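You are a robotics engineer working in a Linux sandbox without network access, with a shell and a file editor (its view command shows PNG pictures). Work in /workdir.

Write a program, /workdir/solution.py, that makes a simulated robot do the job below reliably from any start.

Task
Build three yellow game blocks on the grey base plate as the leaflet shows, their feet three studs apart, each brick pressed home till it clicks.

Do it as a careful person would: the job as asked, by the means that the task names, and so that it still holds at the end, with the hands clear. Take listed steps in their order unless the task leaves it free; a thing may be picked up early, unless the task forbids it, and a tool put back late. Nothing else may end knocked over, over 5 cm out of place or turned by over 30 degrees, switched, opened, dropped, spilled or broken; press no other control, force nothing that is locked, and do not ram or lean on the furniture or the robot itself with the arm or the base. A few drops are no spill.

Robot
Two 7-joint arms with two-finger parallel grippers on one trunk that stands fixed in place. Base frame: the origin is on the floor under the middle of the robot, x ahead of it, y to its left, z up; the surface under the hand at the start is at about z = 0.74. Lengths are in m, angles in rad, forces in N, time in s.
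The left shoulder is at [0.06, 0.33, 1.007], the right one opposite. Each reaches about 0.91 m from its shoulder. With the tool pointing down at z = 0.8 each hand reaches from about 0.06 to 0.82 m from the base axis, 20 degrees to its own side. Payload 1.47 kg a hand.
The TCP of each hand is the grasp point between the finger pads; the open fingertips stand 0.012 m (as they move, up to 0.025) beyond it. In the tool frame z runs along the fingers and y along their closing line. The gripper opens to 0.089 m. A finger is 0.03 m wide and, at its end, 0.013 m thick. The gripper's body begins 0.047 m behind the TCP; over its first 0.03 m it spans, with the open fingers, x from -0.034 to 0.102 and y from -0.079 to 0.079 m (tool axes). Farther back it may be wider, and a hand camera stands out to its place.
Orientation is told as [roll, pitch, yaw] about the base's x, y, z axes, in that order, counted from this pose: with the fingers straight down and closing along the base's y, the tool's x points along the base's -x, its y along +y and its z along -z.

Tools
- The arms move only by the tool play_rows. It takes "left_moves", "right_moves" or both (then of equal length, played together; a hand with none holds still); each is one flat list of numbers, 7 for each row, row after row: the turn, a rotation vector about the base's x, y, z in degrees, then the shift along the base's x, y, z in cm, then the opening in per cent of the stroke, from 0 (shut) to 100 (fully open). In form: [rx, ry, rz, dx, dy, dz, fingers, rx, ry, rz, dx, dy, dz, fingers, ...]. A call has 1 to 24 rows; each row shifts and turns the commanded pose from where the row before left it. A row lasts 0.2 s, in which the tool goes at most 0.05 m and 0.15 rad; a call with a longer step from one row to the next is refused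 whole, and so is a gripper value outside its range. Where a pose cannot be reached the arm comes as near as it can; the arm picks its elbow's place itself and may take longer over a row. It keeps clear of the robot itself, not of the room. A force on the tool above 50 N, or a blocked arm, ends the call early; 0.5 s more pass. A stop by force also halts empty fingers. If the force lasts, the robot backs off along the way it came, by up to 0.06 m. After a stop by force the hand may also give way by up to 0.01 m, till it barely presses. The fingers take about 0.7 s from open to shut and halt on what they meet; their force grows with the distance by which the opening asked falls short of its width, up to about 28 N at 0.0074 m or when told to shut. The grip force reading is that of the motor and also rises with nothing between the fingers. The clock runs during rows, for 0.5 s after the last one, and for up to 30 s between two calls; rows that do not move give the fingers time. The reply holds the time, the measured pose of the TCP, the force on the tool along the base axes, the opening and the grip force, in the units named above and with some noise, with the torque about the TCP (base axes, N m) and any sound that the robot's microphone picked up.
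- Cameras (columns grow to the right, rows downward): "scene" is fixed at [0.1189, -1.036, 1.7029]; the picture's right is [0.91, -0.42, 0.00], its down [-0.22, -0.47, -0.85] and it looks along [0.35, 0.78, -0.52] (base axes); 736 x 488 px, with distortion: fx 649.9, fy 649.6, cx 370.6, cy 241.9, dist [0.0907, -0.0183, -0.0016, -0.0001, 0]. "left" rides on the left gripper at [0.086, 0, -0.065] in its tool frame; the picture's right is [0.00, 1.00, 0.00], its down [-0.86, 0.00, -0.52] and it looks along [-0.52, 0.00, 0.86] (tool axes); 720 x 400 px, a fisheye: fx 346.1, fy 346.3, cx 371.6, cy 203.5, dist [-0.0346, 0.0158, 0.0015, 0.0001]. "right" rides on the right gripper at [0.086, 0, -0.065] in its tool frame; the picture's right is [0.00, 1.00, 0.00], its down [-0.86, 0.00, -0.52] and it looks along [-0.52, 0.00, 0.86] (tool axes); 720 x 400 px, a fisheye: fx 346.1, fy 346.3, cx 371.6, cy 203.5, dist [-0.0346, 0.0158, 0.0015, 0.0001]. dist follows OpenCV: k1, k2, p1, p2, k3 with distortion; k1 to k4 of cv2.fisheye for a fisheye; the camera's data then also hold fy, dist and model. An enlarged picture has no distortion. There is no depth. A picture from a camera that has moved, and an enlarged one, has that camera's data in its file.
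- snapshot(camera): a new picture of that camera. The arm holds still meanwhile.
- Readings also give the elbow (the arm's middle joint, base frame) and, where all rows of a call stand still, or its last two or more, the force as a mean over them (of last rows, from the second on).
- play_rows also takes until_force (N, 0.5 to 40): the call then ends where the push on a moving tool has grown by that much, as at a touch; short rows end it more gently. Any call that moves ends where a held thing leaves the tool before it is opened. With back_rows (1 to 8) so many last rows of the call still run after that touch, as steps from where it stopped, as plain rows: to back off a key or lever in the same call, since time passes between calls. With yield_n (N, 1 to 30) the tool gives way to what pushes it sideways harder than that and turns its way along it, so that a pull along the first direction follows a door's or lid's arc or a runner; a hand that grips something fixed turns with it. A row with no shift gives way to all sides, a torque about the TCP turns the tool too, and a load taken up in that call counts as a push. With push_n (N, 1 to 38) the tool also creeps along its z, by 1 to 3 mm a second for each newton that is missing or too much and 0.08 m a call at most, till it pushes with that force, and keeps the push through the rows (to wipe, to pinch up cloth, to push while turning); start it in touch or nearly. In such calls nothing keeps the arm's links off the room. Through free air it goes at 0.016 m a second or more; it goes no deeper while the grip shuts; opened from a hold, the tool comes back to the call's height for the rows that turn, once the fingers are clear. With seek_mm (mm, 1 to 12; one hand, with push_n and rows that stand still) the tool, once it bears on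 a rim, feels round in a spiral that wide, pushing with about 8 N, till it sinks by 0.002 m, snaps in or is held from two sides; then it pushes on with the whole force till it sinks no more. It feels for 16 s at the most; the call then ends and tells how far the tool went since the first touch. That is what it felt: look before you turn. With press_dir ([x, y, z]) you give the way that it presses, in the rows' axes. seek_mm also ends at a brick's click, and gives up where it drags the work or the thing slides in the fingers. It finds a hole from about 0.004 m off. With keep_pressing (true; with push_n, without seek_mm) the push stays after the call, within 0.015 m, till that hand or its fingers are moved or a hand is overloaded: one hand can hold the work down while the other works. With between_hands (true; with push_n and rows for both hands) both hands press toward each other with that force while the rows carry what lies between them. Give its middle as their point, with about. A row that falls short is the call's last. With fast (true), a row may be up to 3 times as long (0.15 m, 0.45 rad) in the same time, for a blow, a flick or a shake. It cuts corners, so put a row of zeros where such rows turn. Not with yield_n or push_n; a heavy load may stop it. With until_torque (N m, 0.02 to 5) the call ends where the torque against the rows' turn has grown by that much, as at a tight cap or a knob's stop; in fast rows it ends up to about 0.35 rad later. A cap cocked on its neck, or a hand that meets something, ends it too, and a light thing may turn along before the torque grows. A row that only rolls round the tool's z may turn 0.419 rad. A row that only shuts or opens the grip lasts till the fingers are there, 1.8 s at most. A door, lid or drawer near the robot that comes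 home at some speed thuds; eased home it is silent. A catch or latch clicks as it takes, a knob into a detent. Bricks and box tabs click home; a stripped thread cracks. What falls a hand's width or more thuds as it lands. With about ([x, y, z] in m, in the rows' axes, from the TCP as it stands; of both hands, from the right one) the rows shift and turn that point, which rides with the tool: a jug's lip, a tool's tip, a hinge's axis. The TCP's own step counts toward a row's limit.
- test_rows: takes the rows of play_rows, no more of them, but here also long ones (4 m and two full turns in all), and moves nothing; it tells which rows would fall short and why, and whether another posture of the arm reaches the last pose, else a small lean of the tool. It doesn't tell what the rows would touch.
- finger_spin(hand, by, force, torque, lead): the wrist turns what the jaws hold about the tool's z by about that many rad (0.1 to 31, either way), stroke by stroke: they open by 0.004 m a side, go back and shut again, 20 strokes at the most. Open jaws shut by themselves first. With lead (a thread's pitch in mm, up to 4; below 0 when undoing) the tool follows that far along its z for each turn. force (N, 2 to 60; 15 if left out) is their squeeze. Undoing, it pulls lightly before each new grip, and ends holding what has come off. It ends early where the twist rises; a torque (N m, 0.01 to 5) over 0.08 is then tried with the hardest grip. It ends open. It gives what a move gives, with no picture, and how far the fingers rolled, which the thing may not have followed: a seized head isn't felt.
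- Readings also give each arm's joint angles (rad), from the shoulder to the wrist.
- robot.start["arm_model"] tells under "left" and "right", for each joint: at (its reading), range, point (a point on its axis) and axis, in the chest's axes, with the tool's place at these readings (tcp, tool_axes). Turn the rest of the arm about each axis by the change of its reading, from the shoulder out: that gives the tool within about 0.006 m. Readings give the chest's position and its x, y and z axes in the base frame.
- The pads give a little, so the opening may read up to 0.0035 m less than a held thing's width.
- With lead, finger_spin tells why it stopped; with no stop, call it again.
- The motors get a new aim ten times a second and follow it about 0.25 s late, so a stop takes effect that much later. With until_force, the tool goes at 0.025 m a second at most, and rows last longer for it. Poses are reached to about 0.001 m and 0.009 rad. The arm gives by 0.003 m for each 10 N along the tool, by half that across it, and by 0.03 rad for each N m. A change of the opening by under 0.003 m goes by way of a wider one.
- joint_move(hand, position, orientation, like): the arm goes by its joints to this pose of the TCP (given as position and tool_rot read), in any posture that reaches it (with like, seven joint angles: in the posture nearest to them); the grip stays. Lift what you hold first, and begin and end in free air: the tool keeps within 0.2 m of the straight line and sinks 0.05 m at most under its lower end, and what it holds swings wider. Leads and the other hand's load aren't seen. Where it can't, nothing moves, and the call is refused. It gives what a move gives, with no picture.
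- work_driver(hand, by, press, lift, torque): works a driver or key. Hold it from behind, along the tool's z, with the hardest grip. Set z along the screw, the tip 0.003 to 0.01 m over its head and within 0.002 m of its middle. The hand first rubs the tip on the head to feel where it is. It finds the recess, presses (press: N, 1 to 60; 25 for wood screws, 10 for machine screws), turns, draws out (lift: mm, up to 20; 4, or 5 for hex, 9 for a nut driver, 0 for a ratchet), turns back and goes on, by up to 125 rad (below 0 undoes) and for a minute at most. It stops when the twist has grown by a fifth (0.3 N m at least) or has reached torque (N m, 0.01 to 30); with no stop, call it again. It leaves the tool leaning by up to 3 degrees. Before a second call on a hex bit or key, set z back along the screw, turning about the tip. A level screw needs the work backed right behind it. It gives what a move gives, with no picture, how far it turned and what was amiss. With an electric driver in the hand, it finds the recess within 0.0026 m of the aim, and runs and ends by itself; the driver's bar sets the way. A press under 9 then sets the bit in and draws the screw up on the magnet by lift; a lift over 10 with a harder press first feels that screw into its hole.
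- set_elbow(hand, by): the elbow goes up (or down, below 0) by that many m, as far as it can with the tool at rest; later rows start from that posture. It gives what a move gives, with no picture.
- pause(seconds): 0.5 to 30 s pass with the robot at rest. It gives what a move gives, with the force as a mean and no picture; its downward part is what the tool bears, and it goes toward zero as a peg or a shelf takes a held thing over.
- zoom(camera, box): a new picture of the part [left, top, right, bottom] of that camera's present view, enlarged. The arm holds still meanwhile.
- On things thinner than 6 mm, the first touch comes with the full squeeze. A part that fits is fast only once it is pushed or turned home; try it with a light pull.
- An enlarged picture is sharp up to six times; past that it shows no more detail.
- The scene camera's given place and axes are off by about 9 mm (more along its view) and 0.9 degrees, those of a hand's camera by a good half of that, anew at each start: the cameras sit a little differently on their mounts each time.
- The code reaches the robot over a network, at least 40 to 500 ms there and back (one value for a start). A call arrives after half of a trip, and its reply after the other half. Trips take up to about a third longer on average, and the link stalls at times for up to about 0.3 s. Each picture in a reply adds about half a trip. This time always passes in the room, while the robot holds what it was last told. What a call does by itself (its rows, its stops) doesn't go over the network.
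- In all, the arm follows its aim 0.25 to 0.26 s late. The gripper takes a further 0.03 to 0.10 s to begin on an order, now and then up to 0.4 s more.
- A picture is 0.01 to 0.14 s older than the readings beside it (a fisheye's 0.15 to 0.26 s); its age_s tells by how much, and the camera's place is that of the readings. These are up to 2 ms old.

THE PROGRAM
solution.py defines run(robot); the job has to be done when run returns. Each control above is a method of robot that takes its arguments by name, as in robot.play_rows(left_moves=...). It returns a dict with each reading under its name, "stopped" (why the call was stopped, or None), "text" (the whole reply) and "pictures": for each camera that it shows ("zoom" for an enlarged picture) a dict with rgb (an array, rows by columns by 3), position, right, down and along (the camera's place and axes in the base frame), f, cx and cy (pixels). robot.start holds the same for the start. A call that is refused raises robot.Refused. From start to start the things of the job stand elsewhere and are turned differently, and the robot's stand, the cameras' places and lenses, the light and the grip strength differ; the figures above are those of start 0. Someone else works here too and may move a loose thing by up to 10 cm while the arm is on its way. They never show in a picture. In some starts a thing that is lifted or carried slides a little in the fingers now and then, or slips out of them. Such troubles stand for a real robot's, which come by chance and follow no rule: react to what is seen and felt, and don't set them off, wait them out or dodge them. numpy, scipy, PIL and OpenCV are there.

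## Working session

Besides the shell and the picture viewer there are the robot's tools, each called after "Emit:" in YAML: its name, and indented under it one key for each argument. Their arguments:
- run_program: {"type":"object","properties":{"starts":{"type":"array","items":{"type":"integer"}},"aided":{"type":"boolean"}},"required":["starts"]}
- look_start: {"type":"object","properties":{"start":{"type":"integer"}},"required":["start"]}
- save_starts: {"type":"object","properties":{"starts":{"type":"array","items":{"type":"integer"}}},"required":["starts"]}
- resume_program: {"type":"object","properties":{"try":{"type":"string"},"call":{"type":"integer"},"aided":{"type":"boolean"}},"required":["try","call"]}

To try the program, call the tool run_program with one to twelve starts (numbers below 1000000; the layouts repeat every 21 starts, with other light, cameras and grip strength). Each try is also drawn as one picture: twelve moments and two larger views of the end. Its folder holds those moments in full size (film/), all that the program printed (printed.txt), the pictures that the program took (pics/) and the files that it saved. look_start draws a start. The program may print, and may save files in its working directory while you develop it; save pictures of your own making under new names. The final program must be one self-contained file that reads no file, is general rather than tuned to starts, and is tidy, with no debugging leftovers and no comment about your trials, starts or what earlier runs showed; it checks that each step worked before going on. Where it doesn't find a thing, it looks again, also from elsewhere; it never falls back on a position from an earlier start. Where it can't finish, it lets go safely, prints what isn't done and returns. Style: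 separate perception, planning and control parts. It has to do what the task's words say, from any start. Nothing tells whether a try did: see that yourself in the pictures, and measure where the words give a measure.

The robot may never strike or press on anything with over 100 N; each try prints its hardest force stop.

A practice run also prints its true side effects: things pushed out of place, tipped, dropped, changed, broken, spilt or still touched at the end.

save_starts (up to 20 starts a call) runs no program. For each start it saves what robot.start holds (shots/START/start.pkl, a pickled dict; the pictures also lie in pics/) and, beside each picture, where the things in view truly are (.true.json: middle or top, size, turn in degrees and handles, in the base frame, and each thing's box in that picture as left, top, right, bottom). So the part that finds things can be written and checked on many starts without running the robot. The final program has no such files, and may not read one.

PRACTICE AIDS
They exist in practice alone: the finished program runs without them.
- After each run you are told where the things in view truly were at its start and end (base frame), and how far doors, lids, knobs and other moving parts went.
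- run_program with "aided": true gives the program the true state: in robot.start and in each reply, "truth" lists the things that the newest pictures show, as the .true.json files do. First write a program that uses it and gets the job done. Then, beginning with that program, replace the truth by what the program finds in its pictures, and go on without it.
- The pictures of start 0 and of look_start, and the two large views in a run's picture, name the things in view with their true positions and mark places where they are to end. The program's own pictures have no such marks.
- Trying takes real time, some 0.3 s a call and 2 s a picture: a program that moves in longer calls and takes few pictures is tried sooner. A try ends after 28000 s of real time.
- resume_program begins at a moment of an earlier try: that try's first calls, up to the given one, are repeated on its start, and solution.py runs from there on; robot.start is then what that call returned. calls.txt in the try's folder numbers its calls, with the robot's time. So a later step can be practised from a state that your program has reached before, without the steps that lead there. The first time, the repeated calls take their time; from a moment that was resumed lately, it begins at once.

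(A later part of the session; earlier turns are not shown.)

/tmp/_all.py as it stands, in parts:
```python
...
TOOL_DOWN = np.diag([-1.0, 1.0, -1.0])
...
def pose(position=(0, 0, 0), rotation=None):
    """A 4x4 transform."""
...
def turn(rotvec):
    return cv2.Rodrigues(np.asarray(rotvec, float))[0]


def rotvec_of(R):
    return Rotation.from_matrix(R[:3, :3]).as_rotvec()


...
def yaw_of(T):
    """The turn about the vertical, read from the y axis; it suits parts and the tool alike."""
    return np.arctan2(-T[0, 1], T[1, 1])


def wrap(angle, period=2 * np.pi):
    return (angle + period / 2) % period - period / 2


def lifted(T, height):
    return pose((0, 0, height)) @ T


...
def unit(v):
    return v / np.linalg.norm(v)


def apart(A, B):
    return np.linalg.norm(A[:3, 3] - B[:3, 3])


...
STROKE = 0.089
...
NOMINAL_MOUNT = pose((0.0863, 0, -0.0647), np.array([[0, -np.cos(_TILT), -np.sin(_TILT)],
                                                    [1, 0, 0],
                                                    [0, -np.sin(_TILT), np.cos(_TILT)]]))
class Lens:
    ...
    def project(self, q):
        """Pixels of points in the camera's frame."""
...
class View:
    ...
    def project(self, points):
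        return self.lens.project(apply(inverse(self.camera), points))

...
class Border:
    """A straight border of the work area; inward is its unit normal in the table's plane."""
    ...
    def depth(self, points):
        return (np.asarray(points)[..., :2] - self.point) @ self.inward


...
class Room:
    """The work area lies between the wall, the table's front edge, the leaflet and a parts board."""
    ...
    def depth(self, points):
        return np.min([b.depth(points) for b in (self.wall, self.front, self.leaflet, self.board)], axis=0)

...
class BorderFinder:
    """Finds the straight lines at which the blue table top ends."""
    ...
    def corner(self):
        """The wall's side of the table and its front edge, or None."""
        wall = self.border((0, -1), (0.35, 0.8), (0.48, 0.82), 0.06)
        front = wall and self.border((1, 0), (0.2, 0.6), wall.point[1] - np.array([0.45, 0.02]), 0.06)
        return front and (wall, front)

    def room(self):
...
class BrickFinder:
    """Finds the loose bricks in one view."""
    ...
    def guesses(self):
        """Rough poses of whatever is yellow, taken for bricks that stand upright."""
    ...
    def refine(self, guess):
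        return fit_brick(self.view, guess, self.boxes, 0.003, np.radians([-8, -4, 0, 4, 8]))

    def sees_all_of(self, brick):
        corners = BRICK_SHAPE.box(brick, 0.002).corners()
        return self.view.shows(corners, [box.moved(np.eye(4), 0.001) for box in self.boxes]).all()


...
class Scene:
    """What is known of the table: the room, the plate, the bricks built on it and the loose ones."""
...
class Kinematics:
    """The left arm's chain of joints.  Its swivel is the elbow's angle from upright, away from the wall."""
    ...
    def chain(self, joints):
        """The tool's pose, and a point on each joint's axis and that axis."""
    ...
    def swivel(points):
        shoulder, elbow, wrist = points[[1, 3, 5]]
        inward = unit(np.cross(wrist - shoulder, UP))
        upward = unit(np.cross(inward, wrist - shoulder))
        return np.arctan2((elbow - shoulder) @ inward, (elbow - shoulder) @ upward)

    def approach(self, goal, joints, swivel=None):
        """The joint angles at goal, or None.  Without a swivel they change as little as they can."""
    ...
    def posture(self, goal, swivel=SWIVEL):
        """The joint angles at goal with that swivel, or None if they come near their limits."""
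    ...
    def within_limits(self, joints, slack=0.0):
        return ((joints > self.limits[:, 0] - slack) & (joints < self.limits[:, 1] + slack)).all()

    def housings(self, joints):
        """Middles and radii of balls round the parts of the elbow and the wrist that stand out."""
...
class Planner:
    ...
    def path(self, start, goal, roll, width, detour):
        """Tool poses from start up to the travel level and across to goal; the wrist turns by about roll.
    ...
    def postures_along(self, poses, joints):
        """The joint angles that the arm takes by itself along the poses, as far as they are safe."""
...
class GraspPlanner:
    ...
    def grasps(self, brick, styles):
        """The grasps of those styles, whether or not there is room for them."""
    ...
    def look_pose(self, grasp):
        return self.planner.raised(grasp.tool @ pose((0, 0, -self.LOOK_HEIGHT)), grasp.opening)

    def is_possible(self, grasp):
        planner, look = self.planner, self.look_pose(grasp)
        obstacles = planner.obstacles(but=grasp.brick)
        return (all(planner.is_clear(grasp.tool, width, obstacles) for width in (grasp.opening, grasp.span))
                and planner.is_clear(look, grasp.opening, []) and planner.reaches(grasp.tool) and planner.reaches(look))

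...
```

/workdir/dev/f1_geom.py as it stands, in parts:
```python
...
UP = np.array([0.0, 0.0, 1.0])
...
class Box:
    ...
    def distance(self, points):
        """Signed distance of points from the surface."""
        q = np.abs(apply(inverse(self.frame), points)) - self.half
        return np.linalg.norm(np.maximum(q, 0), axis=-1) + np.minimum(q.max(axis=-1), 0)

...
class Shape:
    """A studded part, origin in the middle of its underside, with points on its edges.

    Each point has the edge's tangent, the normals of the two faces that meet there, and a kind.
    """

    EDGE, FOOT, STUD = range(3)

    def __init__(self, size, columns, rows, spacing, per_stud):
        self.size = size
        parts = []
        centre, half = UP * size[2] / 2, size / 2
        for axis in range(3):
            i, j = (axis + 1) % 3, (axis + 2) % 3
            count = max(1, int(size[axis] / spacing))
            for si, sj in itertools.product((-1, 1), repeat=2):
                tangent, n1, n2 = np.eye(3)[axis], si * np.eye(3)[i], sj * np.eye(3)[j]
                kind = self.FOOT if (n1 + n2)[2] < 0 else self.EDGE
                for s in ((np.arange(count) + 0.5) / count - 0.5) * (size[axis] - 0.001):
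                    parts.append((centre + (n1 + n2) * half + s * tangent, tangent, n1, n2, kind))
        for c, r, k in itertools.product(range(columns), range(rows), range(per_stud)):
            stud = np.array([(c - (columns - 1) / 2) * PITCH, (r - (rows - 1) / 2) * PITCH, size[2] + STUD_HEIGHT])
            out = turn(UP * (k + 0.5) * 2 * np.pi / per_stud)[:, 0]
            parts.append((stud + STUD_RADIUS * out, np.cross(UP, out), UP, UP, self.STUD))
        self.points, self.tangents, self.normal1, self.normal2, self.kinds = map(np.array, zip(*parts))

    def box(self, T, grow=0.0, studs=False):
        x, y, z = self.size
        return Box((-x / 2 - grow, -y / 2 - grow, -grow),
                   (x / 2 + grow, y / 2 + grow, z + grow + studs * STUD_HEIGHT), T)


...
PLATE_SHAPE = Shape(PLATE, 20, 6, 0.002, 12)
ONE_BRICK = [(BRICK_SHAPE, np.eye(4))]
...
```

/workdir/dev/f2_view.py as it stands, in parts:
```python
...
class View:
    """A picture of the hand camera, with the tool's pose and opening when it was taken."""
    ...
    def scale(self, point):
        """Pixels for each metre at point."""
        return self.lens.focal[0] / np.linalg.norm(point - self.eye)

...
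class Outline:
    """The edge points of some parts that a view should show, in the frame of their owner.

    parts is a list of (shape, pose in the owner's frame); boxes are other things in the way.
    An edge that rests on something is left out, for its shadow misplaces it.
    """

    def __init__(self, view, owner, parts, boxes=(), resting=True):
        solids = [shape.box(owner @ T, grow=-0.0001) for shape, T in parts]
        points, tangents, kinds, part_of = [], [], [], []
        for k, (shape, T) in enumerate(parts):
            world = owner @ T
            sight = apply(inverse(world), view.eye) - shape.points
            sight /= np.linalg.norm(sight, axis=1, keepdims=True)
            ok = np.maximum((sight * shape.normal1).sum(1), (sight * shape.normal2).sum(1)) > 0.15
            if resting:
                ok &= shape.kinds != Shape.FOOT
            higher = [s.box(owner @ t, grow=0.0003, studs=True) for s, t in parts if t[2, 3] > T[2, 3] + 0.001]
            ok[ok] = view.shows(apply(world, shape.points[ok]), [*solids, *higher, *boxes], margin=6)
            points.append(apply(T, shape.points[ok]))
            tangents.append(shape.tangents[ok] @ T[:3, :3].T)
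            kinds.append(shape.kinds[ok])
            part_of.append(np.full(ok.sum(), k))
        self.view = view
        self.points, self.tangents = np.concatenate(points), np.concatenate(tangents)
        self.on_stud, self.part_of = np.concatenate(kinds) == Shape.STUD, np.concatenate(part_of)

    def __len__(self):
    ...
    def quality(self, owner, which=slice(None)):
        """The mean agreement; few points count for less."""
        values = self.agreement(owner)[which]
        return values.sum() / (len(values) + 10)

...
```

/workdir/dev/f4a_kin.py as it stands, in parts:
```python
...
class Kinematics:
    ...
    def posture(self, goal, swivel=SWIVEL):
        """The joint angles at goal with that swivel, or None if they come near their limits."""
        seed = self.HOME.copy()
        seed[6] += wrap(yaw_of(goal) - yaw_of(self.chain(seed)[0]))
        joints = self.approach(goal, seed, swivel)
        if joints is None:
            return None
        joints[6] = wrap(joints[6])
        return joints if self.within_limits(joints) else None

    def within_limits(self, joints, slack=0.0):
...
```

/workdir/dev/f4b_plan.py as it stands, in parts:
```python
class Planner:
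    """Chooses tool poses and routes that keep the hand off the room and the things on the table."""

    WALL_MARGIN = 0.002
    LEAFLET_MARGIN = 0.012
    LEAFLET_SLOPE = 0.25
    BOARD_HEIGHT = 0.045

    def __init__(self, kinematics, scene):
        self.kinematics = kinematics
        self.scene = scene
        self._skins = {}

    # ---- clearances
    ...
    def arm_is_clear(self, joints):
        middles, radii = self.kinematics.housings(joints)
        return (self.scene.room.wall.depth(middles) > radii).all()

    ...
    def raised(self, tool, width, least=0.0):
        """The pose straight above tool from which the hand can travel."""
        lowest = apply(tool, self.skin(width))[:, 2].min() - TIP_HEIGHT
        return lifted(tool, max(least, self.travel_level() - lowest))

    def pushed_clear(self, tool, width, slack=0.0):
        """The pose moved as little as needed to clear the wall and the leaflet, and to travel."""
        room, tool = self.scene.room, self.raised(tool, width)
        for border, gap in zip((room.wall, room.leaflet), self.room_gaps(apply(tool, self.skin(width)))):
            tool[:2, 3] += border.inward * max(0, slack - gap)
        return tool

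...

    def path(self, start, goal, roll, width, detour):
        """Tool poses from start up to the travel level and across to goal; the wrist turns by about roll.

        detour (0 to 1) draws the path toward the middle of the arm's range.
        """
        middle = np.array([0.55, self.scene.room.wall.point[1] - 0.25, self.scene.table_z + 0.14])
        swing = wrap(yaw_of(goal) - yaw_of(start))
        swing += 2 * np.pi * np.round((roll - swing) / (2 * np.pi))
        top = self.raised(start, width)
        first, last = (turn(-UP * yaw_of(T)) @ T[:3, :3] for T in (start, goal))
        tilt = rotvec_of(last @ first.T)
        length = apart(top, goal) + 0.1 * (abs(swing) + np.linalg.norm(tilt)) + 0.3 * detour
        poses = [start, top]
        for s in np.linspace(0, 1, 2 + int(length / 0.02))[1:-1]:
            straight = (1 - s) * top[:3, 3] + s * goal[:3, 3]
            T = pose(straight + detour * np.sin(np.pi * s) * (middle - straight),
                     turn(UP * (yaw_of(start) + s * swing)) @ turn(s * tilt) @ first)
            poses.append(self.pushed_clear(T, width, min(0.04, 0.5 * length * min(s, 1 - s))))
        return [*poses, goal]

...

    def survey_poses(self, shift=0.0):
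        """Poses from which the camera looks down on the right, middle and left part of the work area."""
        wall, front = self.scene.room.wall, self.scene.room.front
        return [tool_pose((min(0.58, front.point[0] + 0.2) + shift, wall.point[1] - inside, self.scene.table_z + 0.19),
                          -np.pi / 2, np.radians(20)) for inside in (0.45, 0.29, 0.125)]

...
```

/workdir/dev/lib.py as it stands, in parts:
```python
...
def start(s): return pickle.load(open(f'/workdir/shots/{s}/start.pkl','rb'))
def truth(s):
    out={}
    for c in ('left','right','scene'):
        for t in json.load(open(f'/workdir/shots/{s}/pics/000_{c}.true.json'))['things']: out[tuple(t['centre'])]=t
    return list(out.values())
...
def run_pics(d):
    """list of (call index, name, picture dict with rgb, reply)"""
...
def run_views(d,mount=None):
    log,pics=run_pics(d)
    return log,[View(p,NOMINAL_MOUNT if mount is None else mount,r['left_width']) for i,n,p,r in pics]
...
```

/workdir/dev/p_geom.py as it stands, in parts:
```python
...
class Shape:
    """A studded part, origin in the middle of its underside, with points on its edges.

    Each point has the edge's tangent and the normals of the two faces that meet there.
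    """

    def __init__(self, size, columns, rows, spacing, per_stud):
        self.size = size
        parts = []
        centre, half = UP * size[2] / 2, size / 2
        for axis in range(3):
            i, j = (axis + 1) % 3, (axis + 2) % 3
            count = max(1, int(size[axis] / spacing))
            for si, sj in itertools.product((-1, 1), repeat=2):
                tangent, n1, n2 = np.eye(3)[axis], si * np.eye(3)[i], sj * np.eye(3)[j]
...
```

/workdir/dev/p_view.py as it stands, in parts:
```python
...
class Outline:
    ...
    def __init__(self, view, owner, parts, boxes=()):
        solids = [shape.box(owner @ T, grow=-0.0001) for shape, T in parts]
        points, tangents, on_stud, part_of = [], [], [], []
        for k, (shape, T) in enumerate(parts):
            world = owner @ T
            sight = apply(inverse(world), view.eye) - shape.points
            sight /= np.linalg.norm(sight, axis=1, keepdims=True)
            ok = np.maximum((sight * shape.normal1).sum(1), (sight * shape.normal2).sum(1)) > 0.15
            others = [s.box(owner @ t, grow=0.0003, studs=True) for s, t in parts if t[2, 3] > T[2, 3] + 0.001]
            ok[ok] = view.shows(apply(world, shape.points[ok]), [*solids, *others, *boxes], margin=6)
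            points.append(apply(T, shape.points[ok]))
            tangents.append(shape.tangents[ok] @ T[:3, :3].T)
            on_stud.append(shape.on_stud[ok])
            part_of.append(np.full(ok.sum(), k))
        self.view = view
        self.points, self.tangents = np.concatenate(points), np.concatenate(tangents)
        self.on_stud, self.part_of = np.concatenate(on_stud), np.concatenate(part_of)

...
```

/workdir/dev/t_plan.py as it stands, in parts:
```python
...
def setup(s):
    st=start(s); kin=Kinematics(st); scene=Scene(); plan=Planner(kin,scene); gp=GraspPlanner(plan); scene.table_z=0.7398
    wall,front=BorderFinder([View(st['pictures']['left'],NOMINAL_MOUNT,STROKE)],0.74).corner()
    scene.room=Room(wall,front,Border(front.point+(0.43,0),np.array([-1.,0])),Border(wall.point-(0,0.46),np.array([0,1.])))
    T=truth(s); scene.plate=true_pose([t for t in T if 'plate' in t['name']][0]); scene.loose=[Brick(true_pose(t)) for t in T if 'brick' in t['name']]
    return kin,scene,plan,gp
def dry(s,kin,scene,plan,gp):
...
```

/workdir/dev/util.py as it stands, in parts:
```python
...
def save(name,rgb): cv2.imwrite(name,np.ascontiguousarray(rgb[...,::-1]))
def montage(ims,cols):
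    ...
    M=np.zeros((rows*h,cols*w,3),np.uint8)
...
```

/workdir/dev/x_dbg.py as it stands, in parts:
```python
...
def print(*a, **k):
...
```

```bash
cd /workdir/dev; python3 - <<'E'
import re
p='f1_geom.py'; s=open(p).read()
s=s.replace('''    Each point has the edge's tangent, the normals of the two faces that meet there, and a kind.
    """

    EDGE, FOOT, STUD = range(3)

''','''    Each point has the edge's tangent and the normals of the two faces that meet there.
    """

''')
s=s.replace('''                kind = self.FOOT if (n1 + n2)[2] < 0 else self.EDGE
''','')
s=s.replace("tangent, n1, n2, kind))","tangent, n1, n2, False))").replace("UP, UP, self.STUD))","UP, UP, True))").replace("self.normal2, self.kinds = map","self.normal2, self.on_stud = map")
open(p,'w').write(s)
p='f2_view.py'; s=open(p).read()
s=s.replace('''    An edge that rests on something is left out, for its shadow misplaces it.
    """

    def __init__(self, view, owner, parts, boxes=(), resting=True):''','''    The edges of a part's lowest face are left out, for their shadows misplace them.
    """

    def __init__(self, view, owner, parts, boxes=()):''')
s=s.replace("points, tangents, kinds, part_of = [], [], [], []\n        for k, (shape, T) in enumerate(parts):","points, tangents, on_stud = [], [], []\n        for shape, T in parts:")
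s=s.replace('''            if resting:
                ok &= shape.kinds != Shape.FOOT
''','''            ok &= (shape.normal1 + shape.normal2) @ world[2, :3] > -0.6
''')
s=s.replace('''            kinds.append(shape.kinds[ok])
            part_of.append(np.full(ok.sum(), k))
''','''            on_stud.append(shape.on_stud[ok])
''')
s=s.replace('''        self.points, self.tangents = np.concatenate(points), np.concatenate(tangents)
        self.on_stud, self.part_of = np.concatenate(kinds) == Shape.STUD, np.concatenate(part_of)
''','''        self.points, self.tangents, self.on_stud = map(np.concatenate, (points, tangents, on_stud))
''')
open(p,'w').write(s)
E
grep -n "part_of\|kinds\|Shape\.\(STUD\|FOOT\)" f[0-9]*.py
cat > t_q.py <<'E'
from lib import *
import base64,zlib
def scene_of(st):
    sc=Scene(); sc.table_z=st['table_z']; sc.room=Room(*(Border(*b) for b in st['room'])); sc.plate=st['plate']; sc.built=list(st['built']); sc.slack=0.002; return sc
def load(d):
    st0,states=pickle.load(open(f'/workdir/runs/{d}/states.pkl','rb'))
    st=st0 or states[min(states)]
    log,pics=run_pics(d)
    return st,states,[(i,n,View(p,st['mount'],r['left_width']),r) for i,n,p,r in pics]
if __name__=='__main__':
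  for d in sys.argv[1:]:
    st,states,pics=load(d); sc=scene_of(st); sc.built=[]
    out={'left':[],'zoom':[]}
    for i,n,v,r in pics[:40]:
        if r['left_width']<0.035: continue
        f=BrickFinder(sc,v)
        for g in f.guesses():
            b,q=f.refine(g)
            if PLATE_SHAPE.box(sc.plate).distance(b[:3,3])<0.03 or not f.sees_all_of(b): continue
            o=Outline(v,b,ONE_BRICK); out[n].append((o.quality(b,~o.on_stud),o.quality(b,o.on_stud),v.scale(b[:3,3])/1000,i,b[0,3],b[1,3]))
    for n,a in out.items():
        a=np.array(a)
        if len(a): print(d,n,len(a),np.percentile(a[:,0],[0,10,50]),np.percentile(a[:,1],[0,10,50])); print(a[np.argsort(a[:,1])[:6]])
E
python3 t_q.py 026_start3 026_start0 027_start3
```

```text
026_start3 left 48 [0.07  0.596 0.697] [0.051 0.094 0.154]
[[ 0.07   0.051  0.794 47.     0.797  0.296]
 [ 0.655  0.069  1.034 45.     0.597  0.157]
 [ 0.633  0.072  0.992  9.     0.798  0.511]
 [ 0.788  0.073  1.239  7.     0.627  0.343]
 [ 0.602  0.086  0.903 47.     0.797  0.51 ]
 [ 0.713  0.097  1.194 45.     0.627  0.342]]
026_start3 zoom 20 [0.185 0.721 0.84 ] [0.135 0.422 0.551]
[[ 0.185  0.135  2.041 28.     0.622  0.464]
 [ 0.743  0.403  2.088 28.     0.618  0.457]
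 [ 0.797  0.425  2.33  28.     0.565  0.419]
 [ 0.746  0.444  2.395 14.     0.598  0.156]
 [ 0.791  0.464  2.823 20.     0.491  0.278]
 [ 0.833  0.476  3.301 14.     0.491  0.278]]Traceback (most recent call last):
  File "/workdir/dev/t_q.py", line 12, in <module>
    st,states,pics=load(d); sc=scene_of(st); sc.built=[]
                   ~~~~^^^
  File "/workdir/dev/t_q.py", line 6, in load
    st0,states=pickle.load(open(f'/workdir/runs/{d}/states.pkl','rb'))
                           ~~~~^^^^^^^^^^^^^^^^^^^^^^^^^^^^^^^^^^^^^^
FileNotFoundError: [Errno 2] No such file or directory: '/workdir/runs/026_start0/states.pkl'
```

```bash
cd /workdir/dev; ls ../runs/026_start0 ../runs/027_start3; python3 t_q.py 027_start3
```

```text
../runs/026_start0:
calls.txt
dbg.txt
film
film.png
log.pkl
pics
printed.txt
solution.py

../runs/027_start3:
calls.txt
dbg.txt
film
film.png
log.pkl
pics
printed.txt
solution.py
states.pkl
027_start3 zoom 21 [0.017 0.334 0.822] [0.055 0.228 0.608]
[[  0.417   0.055   3.346 123.      0.537   0.399]
 [  0.334   0.07    3.487 118.      0.536   0.392]
 [  0.2     0.228   2.428  96.      0.48    0.376]
 [  0.017   0.387   2.573  96.      0.501   0.372]
 [  0.822   0.494   3.036 118.      0.492   0.375]
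 [  0.749   0.556   3.388 123.      0.618   0.39 ]]
```

```bash
cd /workdir/dev; cat t_plan.py; cat util.py | head -40; ls ../shots/1/pics
```

```text
from lib import *
import sys
def setup(s):
    st=start(s); kin=Kinematics(st); scene=Scene(); plan=Planner(kin,scene); gp=GraspPlanner(plan); scene.table_z=0.7398
    wall,front=BorderFinder([View(st['pictures']['left'],NOMINAL_MOUNT,STROKE)],0.74).corner()
    scene.room=Room(wall,front,Border(front.point+(0.43,0),np.array([-1.,0])),Border(wall.point-(0,0.46),np.array([0,1.])))
    T=truth(s); scene.plate=true_pose([t for t in T if 'plate' in t['name']][0]); scene.loose=[Brick(true_pose(t)) for t in T if 'brick' in t['name']]
    return kin,scene,plan,gp
def dry(s,kin,scene,plan,gp):
    T0=plan.survey_poses()[0]; q=kin.posture(T0); out=[]; t0=time.time(); n=len(scene.loose)
    def go(T,w,below=None):
        nonlocal T0,q
        legs=plan.route(T0,q,T,w,below)
        if legs is None: out.append('X'); T0=T; q=kin.posture(T); return
        for posture,poses in legs:
            if posture is not None: q=posture
            for P in poses: q=kin.approach(P,q)
        T0=T
        if len(legs)>1: out.append("'")
        if below is not None: q=kin.approach(below,q); T0=below
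    for slot in leaflet_slots()[:n]:
        for k in range(4):
            if not gp.is_open(slot,False): out.append('P'); break
            g=gp.to_build(slot,scene.loose,T0)
            if g:
                go(gp.look_pose(g),g.opening,g.tool); scene.loose.remove(g.brick)
                seat=next(gp.seats(slot,g.held,plan.obstacles())); T=scene.plate@seat@inverse(g.held); go(plan.raised(T,0.032,0.02),0.032,T)
                out.append('.'); break
            if not gp.is_open(slot,True): out.append('B'); c=[min(scene.loose,key=lambda b:apart(b.pose,scene.plate@slot))]
            else: c=scene.loose
            g=gp.to_move(c,T0)
            if g is None: out.append('!'+str([(b.middle[:2].round(3),round(float(scene.room.wall.depth(b.middle)),3),round(float(scene.room.leaflet.depth(b.middle)),3),round(np.degrees(yaw_of(b.pose)))) for b in c])); return ''.join(out)
            go(gp.look_pose(g),g.opening,g.tool); scene.loose.remove(g.brick)
            sp=gp.free_spot(g.held,g.opening,T0)
            if sp is None: out.append('S'); return ''.join(out)
            T=sp.tool; go(plan.raised(T,g.span,0.03),g.span,T); scene.loose.append(sp.brick); out.append('m(%.2f)'%g.cost)
        scene.built.append(slot)
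    return ''.join(out)+' %d %.1fs'%(n,time.time()-t0)
if __name__=='__main__':
    for s in map(int,sys.argv[1:]):
        a=setup(s); sc=a[1]; P=sc.plate
        print(s,'plate x %.2f wall %.3f leaf %.3f yaw %d'%(P[0,3],sc.room.wall.depth(P[:3,3]),sc.room.leaflet.depth(P[:3,3]),np.degrees(yaw_of(P))),dry(s,*a),flush=True)
import numpy as np, cv2, json, pickle
def project(pic, P):
    P=np.asarray(P,float); R=np.array([pic['right'],pic['down'],pic['along']]); q=(P-np.array(pic['position']))@R.T
    x=q[...,0]/q[...,2]; y=q[...,1]/q[...,2]
    m=pic.get('model'); fy=pic.get('fy',pic['f'])
    if m=='fisheye':
        r=np.hypot(q[...,0],q[...,1])+1e-12; th=np.arctan2(r,q[...,2]); k=pic['dist']; t2=th*th
        d=th*(1+k[0]*t2+k[1]*t2**2+k[2]*t2**3+k[3]*t2**4); x=q[...,0]/r*d; y=q[...,1]/r*d
    elif m=='radial':
        k1,k2,p1,p2,k3=pic['dist']; r2=x*x+y*y; s=1+k1*r2+k2*r2*r2+k3*r2**3
        x,y=x*s+2*p1*x*y+p2*(r2+2*x*x), y*s+p1*(r2+2*y*y)+2*p2*x*y
        x=np.where((q[...,2]>0)&(r2<1.2),x,1e3)
    return np.stack([pic['f']*x+pic['cx'],fy*y+pic['cy']],-1)
def top(pic,z,x0,x1,y0,y1,res):
    X,Y=np.meshgrid(np.arange(x1,x0,-res),np.arange(y1,y0,-res),indexing='ij')
    uv=project(pic,np.stack([X,Y,np.full_like(X,z)],-1)).astype(np.float32)
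    return cv2.remap(pic['rgb'],uv[...,0],uv[...,1],cv2.INTER_LINEAR)
def loadpic(path):
    d=json.load(open(path.replace('.png','.json'))); d['rgb']=cv2.imread(path)[...,::-1].copy(); return d
def save(name,rgb): cv2.imwrite(name,np.ascontiguousarray(rgb[...,::-1]))
def montage(ims,cols):
    h=max(i.shape[0] for i in ims); w=max(i.shape[1] for i in ims); rows=(len(ims)+cols-1)//cols
    M=np.zeros((rows*h,cols*w,3),np.uint8)
    for k,i in enumerate(ims): M[(k//cols)*h:(k//cols)*h+i.shape[0],(k%cols)*w:(k%cols)*w+i.shape[1]]=i
    return M
000_left.json
000_left.png
000_left.true.json
000_right.json
000_right.png
000_right.true.json
000_scene.json
000_scene.png
000_scene.true.json
```

View /workdir/shots/1/pics/000_scene.png

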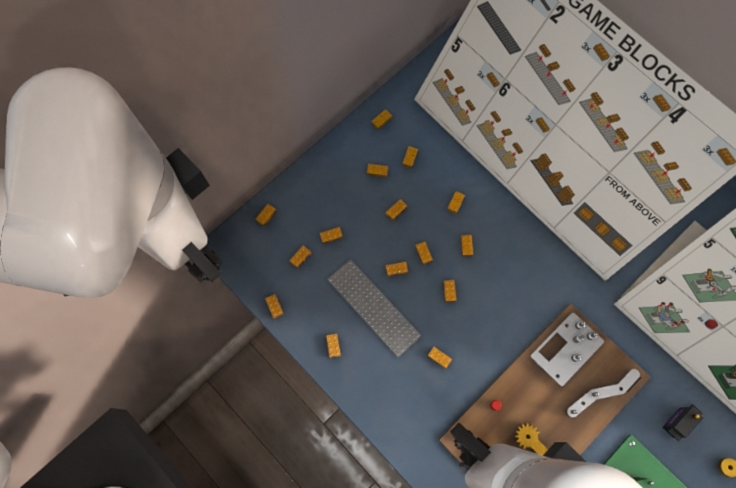

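```bash
cd /workdir/dev; cat > t_leaf.py <<'E'
from lib import *
ims=[]
for s in range(20):
    st=start(s)
    wall,front=BorderFinder([View(st['pictures']['left'],NOMINAL_MOUNT,STROKE)],0.74).corner()
    best=None
    for c in ('scene','right','left'):
        pic=st['pictures'][c]
        H,Y=np.meshgrid(np.arange(0.30,-0.03,-0.0013),np.arange(wall.point[1]+0.01,wall.point[1]-0.46,-0.0013),indexing='ij')
        P=np.stack([front.point[0]+0.43+0.35*H,Y,0.74+H],-1)
        uv=util.project(pic,P).astype(np.float32); h,w=pic['rgb'].shape[:2]
        ok=(uv[...,0]>0)&(uv[...,0]<w)&(uv[...,1]>0)&(uv[...,1]<h)
        area=ok.mean()*min(1,np.abs(uv[-1,0]-uv[-1,-1]).max()/300)
        if best is None or area>best[0]: best=(area,cv2.remap(pic['rgb'],uv[...,0],uv[...,1],cv2.INTER_CUBIC))
    im=best[1].copy(); cv2.putText(im,str(s),(4,20),0,0.7,(255,0,0),2); ims.append(im)
util.save('/workdir/pics/v.png',util.montage(ims,5))
E
python3 t_leaf.py
```

```text
(no output)
```

View /workdir/pics/v.png

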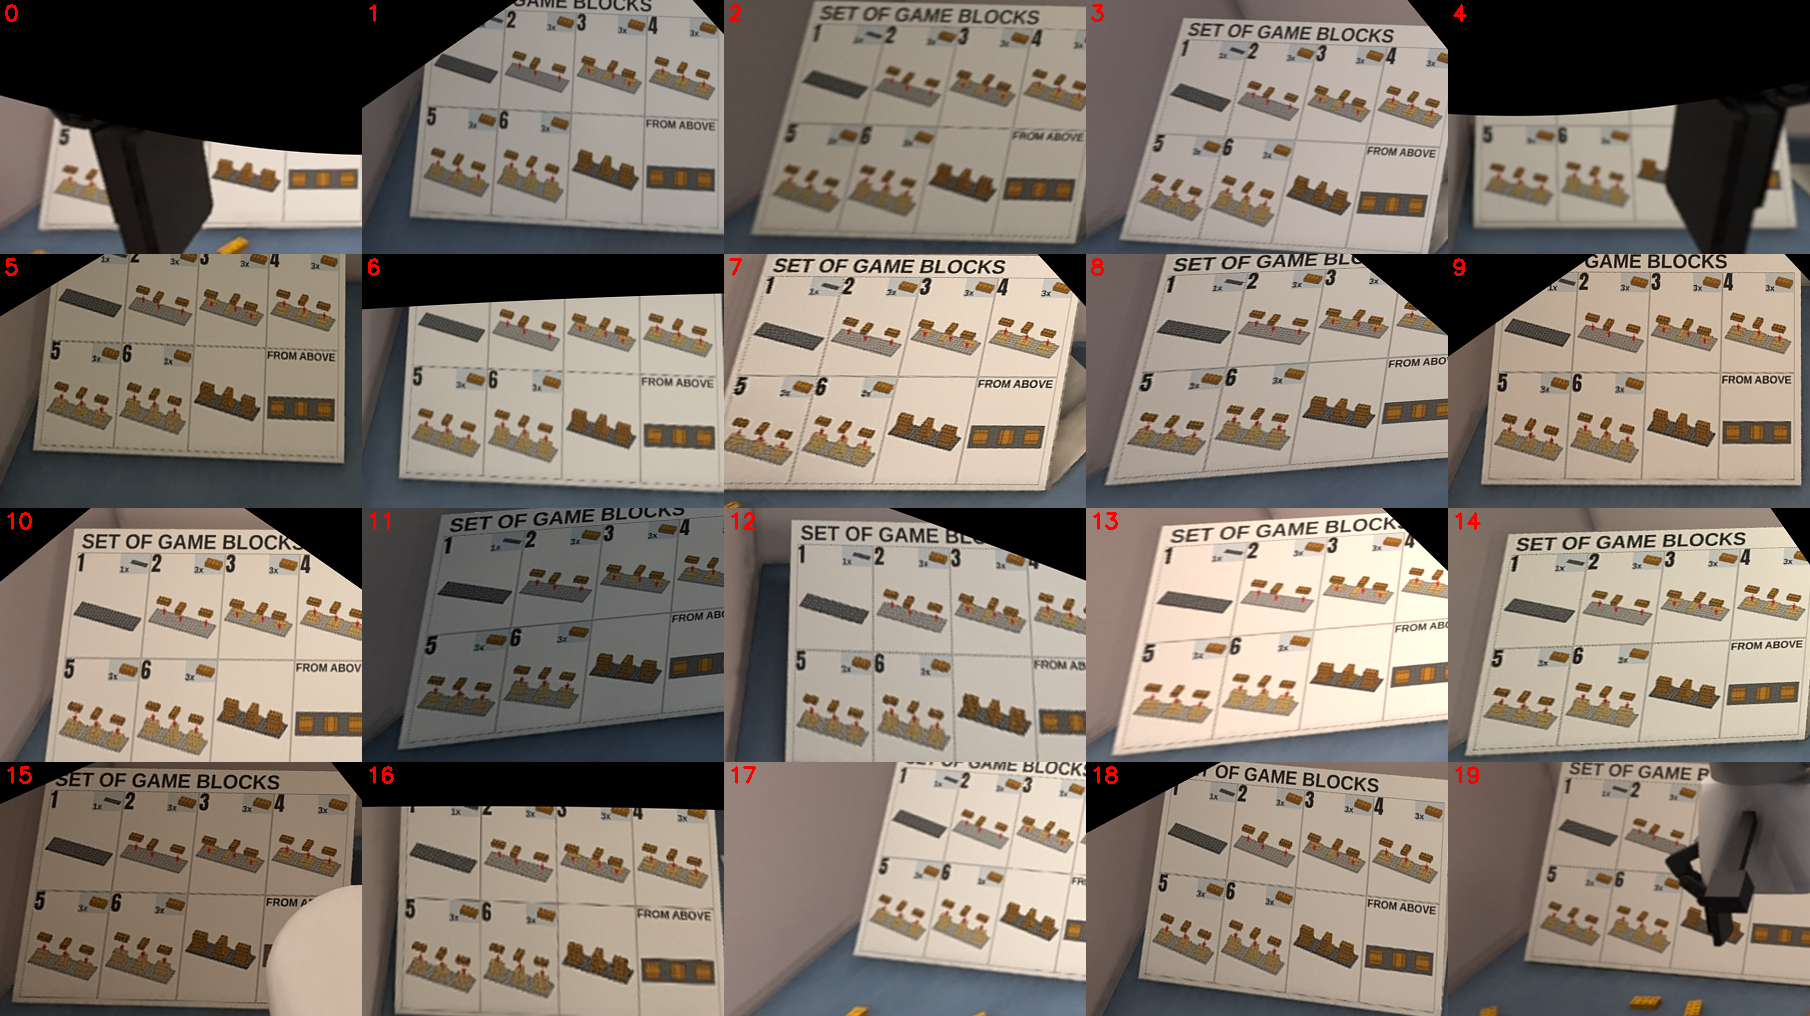

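```bash
cd /workdir/dev; cat > /tmp/a.py <<'E'
from lib import *
def ray(pic,uv):
    K=np.array([[pic['f'],0,pic['cx']],[0,pic['fy'],pic['cy']],[0,0,1]]); x=cv2.undistortPoints(np.array([[uv]],float),K,np.array(pic['dist']))[0,0]
    return np.array([pic['right'],pic['down'],pic['along']]).T@np.array([*x,1])
pic=start(1)['pictures']['scene']; e=np.array(pic['position'])
def tab(uv): d=ray(pic,uv); return e+d*(0.74-e[2])/d[2]
BL,BR=tab((415,100)),tab((604,279)); a=unit(BR-BL); print(BL,BR)
for B,uv in ((BL,(471,0)),(BR,(736,171))):
    d=ray(pic,uv); p=e+d*((B-e)@a)/(d@a); v=p-B; print(v,np.degrees(np.arctan2(np.hypot(v[0],v[1]),v[2])))
E
python3 /tmp/a.py 2>&1 || PYTHONPATH=. python3 /tmp/a.py; python3 t_plan.py 1 6
```

```text
Traceback (most recent call last):
  File "/tmp/a.py", line 1, in <module>
    from lib import *
ModuleNotFoundError: No module named 'lib'
1 plate x 0.53 wall 0.257 leaf 0.280 yaw 88 '.''.'..'.'..'.'..'.'m(0.16).m(0.16)'.m(0.18)'.![(array([0.761, 0.523]), 0.041, 0.053, -1)]
6 plate x 0.47 wall 0.230 leaf 0.338 yaw -36 '.'..'..'.'.'.'.'.''.'m(0.00)''.m(0.00)'.'m(0.10).![(array([0.527, 0.55 ]), 0.012, 0.285, 169)]Traceback (most recent call last):
  File "/tmp/a.py", line 1, in <module>
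    from lib import *
  File "/workdir/dev/lib.py", line 3, in <module>
    import util
  File "/workdir/dev/util.py", line 1, in <module>
    import numpy as np, cv2, json, pickle
ModuleNotFoundError: No module named 'cv2'
```

```bash
cd /workdir/dev; cp /tmp/a.py t_tmp.py; python3 t_tmp.py; python3 - <<'E'
from lib import *
for s in (1,6):
    st=start(s); wall,front=BorderFinder([View(st['pictures']['left'],NOMINAL_MOUNT,STROKE)],0.74).corner(); print(s,wall,front)
log,views=run_views('021_start6'); r=BorderFinder(views[:3],0.74).room(); print(r, r.wall.depth(np.array([0.527,0.55])))
out=[]
for s in range(20):
    st=start(s); wall,front=BorderFinder([View(st['pictures']['left'],NOMINAL_MOUNT,STROKE)],0.74).corner()
    B=[t for t in truth(s) if 'brick' in t['name']]
    b=min(B,key=lambda t:wall.depth(np.array(t['centre']))); c=max(B,key=lambda t:t['centre'][0]+t['centre'][1])
    print(s,'wall-most',round(wall.depth(np.array(b['centre']))*1000),b['yaw'],'x',b['centre'][0],'| corner',round(wall.depth(np.array(c['centre']))*1000),round((c['centre'][0]-front.point[0])*1000),c['yaw'])
E
```

```text
[0.829 0.516 0.74 ] [0.812 0.105 0.74 ]
[ 0.094 -0.004  0.167] 29.382200029567404
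[ 0.12  -0.005  0.219] 28.803170195225796
1 Border(point=array([0.65 , 0.564]), inward=array([ 0., -1.])) Border(point=array([0.384, 0.329]), inward=array([1., 0.]))
6 Border(point=array([0.65 , 0.562]), inward=array([ 0., -1.])) Border(point=array([0.382, 0.327]), inward=array([1.   , 0.012]))
Room(wall=Border(point=array([0.65, 0.57]), inward=array([ 0., -1.])), front=Border(point=array([0.392, 0.335]), inward=array([1., 0.])), leaflet=Border(point=array([0.796, 0.35 ]), inward=array([-0.999,  0.04 ])), board=Border(point=array([0.612, 0.11 ]), inward=array([-0.024,  1.   ]))) 0.02000000000000013
0 wall-most 58 -164.0 x 0.621 | corner 100 356 -117.0
1 wall-most 34 -169.0 x 0.513 | corner 41 377 -1.0
2 wall-most 50 153.0 x 0.673 | corner 64 340 -102.0
3 wall-most 51 38.0 x 0.797 | corner 51 357 38.0
4 wall-most 45 -7.0 x 0.391 | corner 167 340 150.0
5 wall-most 37 156.0 x 0.596 | corner 116 329 148.0
6 wall-most 12 169.0 x 0.527 | corner 94 318 -33.0
7 wall-most 36 20.0 x 0.742 | corner 36 350 20.0
8 wall-most 40 90.0 x 0.675 | corner 81 356 -54.0
9 wall-most 37 129.0 x 0.487 | corner 145 273 63.0
10 wall-most 61 -40.0 x 0.563 | corner 96 289 180.0
11 wall-most 41 -16.0 x 0.648 | corner 150 351 113.0
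12 wall-most 20 -177.0 x 0.671 | corner 63 292 -21.0
13 wall-most 84 -21.0 x 0.478 | corner 103 352 -55.0
14 wall-most 88 -80.0 x 0.45 | corner 147 371 14.0
15 wall-most 47 80.0 x 0.566 | corner 105 371 -95.0
16 wall-most 65 -26.0 x 0.521 | corner 97 351 -80.0
17 wall-most 55 -147.0 x 0.825 | corner 55 345 -147.0
18 wall-most 55 -135.0 x 0.469 | corner 73 325 73.0
19 wall-most 70 -130.0 x 0.568 | corner 88 337 30.0
```

```bash
cd /workdir/dev; sed -i 's/LEAFLET_SLOPE = 0.25/LEAFLET_SLOPE = 0.5/' f4b_plan.py; sed -i "s/^    scene.room=Room(wall,front,Border/    if s==6: wall.point[1]=0.568\n    scene.room=Room(wall,front,Border/" t_plan.py; python3 t_plan.py 1 6 12 7 17
```

```text
1 plate x 0.53 wall 0.257 leaf 0.280 yaw 88 '.''.'..'.'..'.'..'.''.'.m(0.16)'.'m(0.81). 15 5.0s
6 plate x 0.47 wall 0.236 leaf 0.338 yaw -36 '.'..'..'.'.'.'.'.''.'m(0.00)''.m(0.00)'.'m(0.10).'Xm(0.39). 15 5.7s
12 plate x 0.59 wall 0.254 leaf 0.273 yaw 87 '.''..'...'.'.'.'.m(0.00)'.m(0.00)''.'m(0.08)''.'m(0.08)'.'m(0.35)''. 15 7.5s
7 plate x 0.54 wall 0.238 leaf 0.286 yaw 91 '.'.'.'..''..'.'.'.'.'m(0.00).m(0.00).'m(0.24)''.'m(0.47)'. 15 7.0s
17 plate x 0.64 wall 0.247 leaf 0.271 yaw 90 '.....''...'.'m(0.00)'.m(0.08)'.m(0.16).'m(0.16)'.'m(0.24)'.m(0.28)''. 15 10.5s
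```

```bash
cd /workdir/dev; cat > t_tmp.py <<'E'
from t_plan import *
for s in (6,11):
    kin,scene,plan,gp=setup(s)
    r0=plan.route
    def route(T0,q,T,w,below=None):
        legs=r0(T0,q,T,w,below)
        if legs is None:
            f=kin.posture(T)
            print('from',T0[:3,3],np.degrees([yaw_of(T0),np.arcsin(T0[2,0])]),q,'\nto',T[:3,3],np.degrees([yaw_of(T),np.arcsin(T[2,0])]),f)
            for d in (0,0.3,0.8):
                poses=plan.path(T0,T,f[6]-q[6],w,d); fw=plan.postures_along(poses,q); bw=plan.postures_along(poses[::-1],f); print(d,len(poses),len(fw),len(bw))
                for P,j in ((poses[min(len(fw),len(poses)-1)],fw[-1]),(poses[max(0,len(poses)-1-len(bw))],bw[-1])):
                    j=kin.approach(P,j); m,r=kin.housings(j); print('   ',j,kin.within_limits(j,0.1),scene.room.wall.depth(m)-r)
        return legs
    plan.route=route
    print(dry(s,kin,scene,plan,gp))
print(kin.limits)
E
python3 t_tmp.py
```

```text
from [0.524 0.533 0.768] [-101.   60.] [ 0.876  0.902 -1.032  2.265 -1.023  0.358  2.471] 
to [0.505 0.441 0.825] [169.  60.] [ 1.039  0.608 -1.409  2.697  2.365  1.157 -2.39 ]
0 46 3 3
    [ 1.122  0.996 -1.365  2.293 -2.069 -0.014  3.296] False [0.326 0.361 0.195 0.262 0.201]
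    [ 1.33   0.682 -1.355  2.634  3.043  0.605 -2.313] False [0.278 0.305 0.227 0.279 0.146]
0.3 51 3 3
    [ 1.133  0.975 -1.386  2.342 -1.765 -0.     2.986] False [0.324 0.356 0.176 0.244 0.204]
    [ 1.35   0.663 -1.378  2.648  2.988  0.636 -2.313] False [0.274 0.3   0.226 0.277 0.143]
0.8 58 4 4
    [ 1.129  0.827 -1.337  2.342 -2.086  0.113  3.181] False [0.291 0.322 0.195 0.255 0.203]
    [ 1.425  0.707 -1.38   2.594  3.108  0.494 -2.298] False [0.292 0.327 0.255 0.305 0.174]
'.'..'..'.'.'.'.'.''.'m(0.00)''.m(0.00)'.'m(0.10).'Xm(0.39). 15 7.1s
''.'.'..'.'.'.'.'..'.''..'m(0.08)'.'m(0.24)''. 15 7.4s
[[-2.854  2.854]
 [-1.825  1.859]
 [-2.854  2.854]
 [ 0.598  3.059]
 [-2.854  2.854]
 [-1.458  2.907]
 [-2.854  2.854]]
```

```bash
cd /workdir/dev; python3 - <<'E'
p='f4b_plan.py'; s=open(p).read()
a=s.index("    def path(self"); b=s.index("    def survey_poses")
s=s[:a]+'''    def path(self, start, goal, swing, width, detour):
        """Tool poses from start up to the travel level and across to goal, turning by swing on the way.

        detour (0 to 1) draws the path toward the middle of the arm's range and the tool toward upright.
        """
        middle = np.array([0.55, self.scene.room.wall.point[1] - 0.25, self.scene.table_z + 0.14])
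        top = self.raised(start, width)
        first, last = (rotvec_of(turn(-UP * yaw_of(T)) @ T[:3, :3] @ TOOL_DOWN.T) for T in (start, goal))
        length = apart(top, goal) + 0.1 * (abs(swing) + np.linalg.norm(last - first)) + 0.3 * detour
        poses = [start, top]
        for s in np.linspace(0, 1, 2 + int(length / 0.02))[1:-1]:
            straight, pull = (1 - s) * top[:3, 3] + s * goal[:3, 3], detour * np.sin(np.pi * s)
            tilt = (1 - pull) * ((1 - s) * first + s * last)
            T = pose(straight + pull * (middle - straight), turn(UP * (yaw_of(start) + s * swing)) @ turn(tilt) @ TOOL_DOWN)
            poses.append(self.pushed_clear(T, width, min(0.04, 0.5 * length * min(s, 1 - s))))
        return [*poses, goal]

    def postures_along(self, poses, joints):
        """The joint angles that the arm takes by itself along the poses, as far as they are safe."""
        postures = [joints]
        for T in poses[1:]:
            joints = self.kinematics.approach(T, joints)
            if joints is None or not self.kinematics.within_limits(joints, 0.1):
                break
            if np.abs(joints - postures[-1]).max() > 0.6:
                break
            if not self.arm_is_clear(joints) and apart(T, poses[0]) > 0.06:
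                break
            postures.append(joints)
        return postures

    def route(self, start, joints, goal, width, below=None):
        """The legs of a way to goal, each a list of poses with the posture to take first, or None.

        The elbow drifts as the hand turns, so it may have to be swung back on the way.
        below is a pose that the hand is to sink to afterwards.
        """
        final = self.kinematics.posture(goal)
        if final is None:
            return None
        short = wrap(yaw_of(goal) - yaw_of(start))
        swings = sorted((short, short - np.copysign(2 * np.pi, short)), key=lambda swing: abs(joints[6] + swing - final[6]))
        for detour, swing in itertools.product((0.0, 0.3, 0.8), swings):
            poses = self.path(start, goal, swing, width, detour)
            whole = poses if below is None else [*poses, below]
            forward = self.postures_along(whole, joints)
            if len(forward) == len(whole) and self.arm_is_clear(forward[-1]):
                if abs(Kinematics.swivel(self.kinematics.chain(forward[-1])[1]) - Kinematics.SWIVEL) < 0.25:
                    return [(None, poses)]
            backward = dict(zip(range(len(poses) - 1, 0, -1), self.postures_along(poses[::-1], final)))
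            shared = [k for k in backward if k < len(forward) and np.abs(forward[k] - backward[k]).max() < 1.5]
            if shared:
                k = shared[len(shared) // 2]
                stop = self.pushed_clear(lifted(poses[k], 0.015), width, 0.025)
                return [(None, [*poses[:k + 1], stop]), (backward[k], [stop, *poses[k:]])]
        return None

'''+s[b:]
open(p,'w').write(s)
E
cat > t_route.py <<'E'
from t_plan import *
rng=np.random.default_rng(0); bad=0; n=0; t0=time.time()
for s in map(int,sys.argv[1:]):
    kin,scene,plan,gp=setup(s)
    gs=[g for b in scene.loose for g in gp.grasps(b,gp.MOVING[:14]+gp.MOVING[70:84])]
    T0=plan.survey_poses()[0]; q=kin.posture(T0); k=0
    for i in rng.permutation(len(gs)):
        g=gs[i]
        if not gp.is_possible(g): continue
        T=gp.look_pose(g); legs=plan.route(T0,q,T,g.opening,g.tool); n+=1; k+=1
        if legs is None:
            bad+=1; hub=plan.survey_poses()[1]
            print(s,'from',T0[:3,3],np.degrees([yaw_of(T0),np.arcsin(T0[2,0])]).round(),q.round(1),'to',T[:3,3],np.degrees([yaw_of(T),np.arcsin(T[2,0])]).round(),kin.posture(T).round(1),'out',plan.route(T0,q,hub,g.opening) is not None,'in',plan.route(hub,kin.posture(hub),T,g.opening,g.tool) is not None)
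            q=kin.posture(g.tool)
        else:
            for posture,poses in legs:
                if posture is not None: q=posture
                for P in poses: q=kin.approach(P,q)
            q=kin.approach(g.tool,q)
        T0=g.tool
        if k>=60: break
print(bad,n,time.time()-t0)
E
python3 t_route.py 1 6 11 17 4 | cut -c1-250 | tail -30
```

```text
1 from [0.643 0.394 0.768] [179.  60.] [ 0.8  0.8 -0.9  2.2  2.8  0.8 -2.3] to [0.626 0.251 0.813] [-41. -15.] [ 1.   0.7 -1.   1.9  1.1  0.8  1.8] out False in True
1 from [0.421 0.396 0.771] [-109.   45.] [ 1.2  0.9 -0.9  2.2  2.9 -0.4 -1.2] to [0.537 0.446 0.807] [-173.  -38.] [ 0.3  1.  -0.7  1.3  0.4  1.7 -0.4] out False in True
6 from [0.627 0.338 0.768] [168.  60.] [ 0.7  0.7 -0.7  2.3  2.7  0.8 -2.5] to [0.501 0.163 0.81 ] [-89.  30.] [ 1.4  0.7 -1.   2.   0.2  1.   2. ] out False in True
11 from [0.748 0.341 0.77 ] [137.  45.] [ 0.3  0.9 -0.6  1.6  1.7  0.9 -2. ] to [0.764 0.229 0.799] [-154.   60.] [ 0.8  1.  -0.8  1.6 -1.5  0.2  2.4] out True in True
17 from [0.693 0.326 0.771] [-84.  45.] [ 0.6  1.2 -0.7  1.2 -0.1  1.2  2. ] to [0.802 0.331 0.799] [174.  60.] [ 0.6  1.  -0.7  1.6  2.6  0.5 -2.1] out True in True
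4 from [0.487 0.395 0.77 ] [173.  45.] [ 2.  -0.7 -2.3  2.8 -0.  -0.8 -0.7] to [0.676 0.338 0.81 ] [ 60. -30.] [ 0.9  0.8 -0.9  1.8  0.2  0.5 -2. ] out True in True
4 from [0.577 0.206 0.767] [133.   0.] [ 0.6  1.1 -0.7  1.2 -2.4 -1.1  2.1] to [0.551 0.234 0.802] [133.  45.] [ 1.2  0.6 -1.2  2.4  2.   1.  -2.2] out False in True
4 from [0.671 0.194 0.77 ] [-177.   45.] [ 0.9  0.9 -0.8  2.1 -0.4 -0.4  1. ] to [0.683 0.351 0.812] [60.  0.] [ 0.6  0.9 -0.8  1.5  0.7  1.1 -2.5] out True in True
4 from [0.58  0.295 0.768] [150.  60.] [ 0.9  0.7 -1.   2.4  2.4  1.2 -2.5] to [0.514 0.193 0.802] [-50.  45.] [ 1.   1.  -0.7  1.4  0.2  1.6  2.5] out True in True
9 300 100.71280980110168
```

```bash
cd /workdir/dev; python3 - <<'E'
p='f4a_kin.py'; s=open(p).read()
s=s.replace('''        return joints if self.within_limits(joints) else None
''','''        return joints if self.within_limits(joints) and abs(joints[4]) < 2.3 and joints[5] > 0.25 else None
''').replace("or None if they come near their limits.","or None near their limits or a straight wrist.")
open(p,'w').write(s)
E
(python3 t_route.py 1 6 11 17 4 | cut -c1-250 | tail -12) & python3 t_plan.py 1 6 12 7 17 5 9 11 4 8; wait
```

```text
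1 plate x 0.53 wall 0.257 leaf 0.280 yaw 88 '.''.'..'.'..'.'..'.''.'.m(0.16)'.'m(0.81). 15 6.7s
6 plate x 0.47 wall 0.236 leaf 0.338 yaw -36 '.'..'..'.'.'.'.'.''.'m(0.00)''.m(0.00)'.'m(0.10).'m(0.39)''. 15 7.2s
12 plate x 0.59 wall 0.254 leaf 0.273 yaw 87 '.''..'...'.'.'.'.m(0.00)'.m(0.00)''.'m(0.08)''.'m(0.08)'.'m(0.35)''. 15 8.3s
7 plate x 0.54 wall 0.238 leaf 0.286 yaw 91 '.'.'.'..''..'.'.'.'.'m(0.00).m(0.00).'m(0.24)''.'m(0.47)'. 15 7.6s
17 plate x 0.64 wall 0.247 leaf 0.271 yaw 90 '.....''...'.'m(0.00)'.m(0.08)'.m(0.16).'m(0.16)'.'m(0.24)'.'m(0.34)''. 15 9.9s
5 plate x 0.52 wall 0.267 leaf 0.288 yaw -165 '....'.''.'.'.'.''..''.m(0.00).m(0.08).m(0.16)'. 15 6.0s
9 plate x 0.54 wall 0.238 leaf 0.330 yaw 62 .'.'.'....'.'..''.m(0.10)'.m(0.08)'.'m(0.08)'.'m(0.24)'. 15 6.5s
1 from [0.421 0.396 0.771] [-109.   45.] [ 1.2  0.9 -0.9  2.2  2.9 -0.4 -1.2] to [0.537 0.446 0.807] [-173.  -38.] [ 0.3  1.  -0.7  1.3  0.4  1.7 -0.4] out False in True
1 300 59.76781892776489
11 plate x 0.50 wall 0.195 leaf 0.363 yaw -84 ''.'.'..'.'.'.'.'..'.''..'m(0.08)'.'m(0.24)''. 15 5.9s
4 plate x 0.41 wall 0.239 leaf 0.371 yaw 76 .''..'...'....'.'.'.'m(0.00)'.m(0.08). 15 5.7s
8 plate x 0.57 wall 0.280 leaf 0.299 yaw -4 '.'.'.'.'.'..''.''.'.'.'m(0.08)'.m(0.08)''.'m(0.08).'m(0.34)''. 15 8.5s
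```

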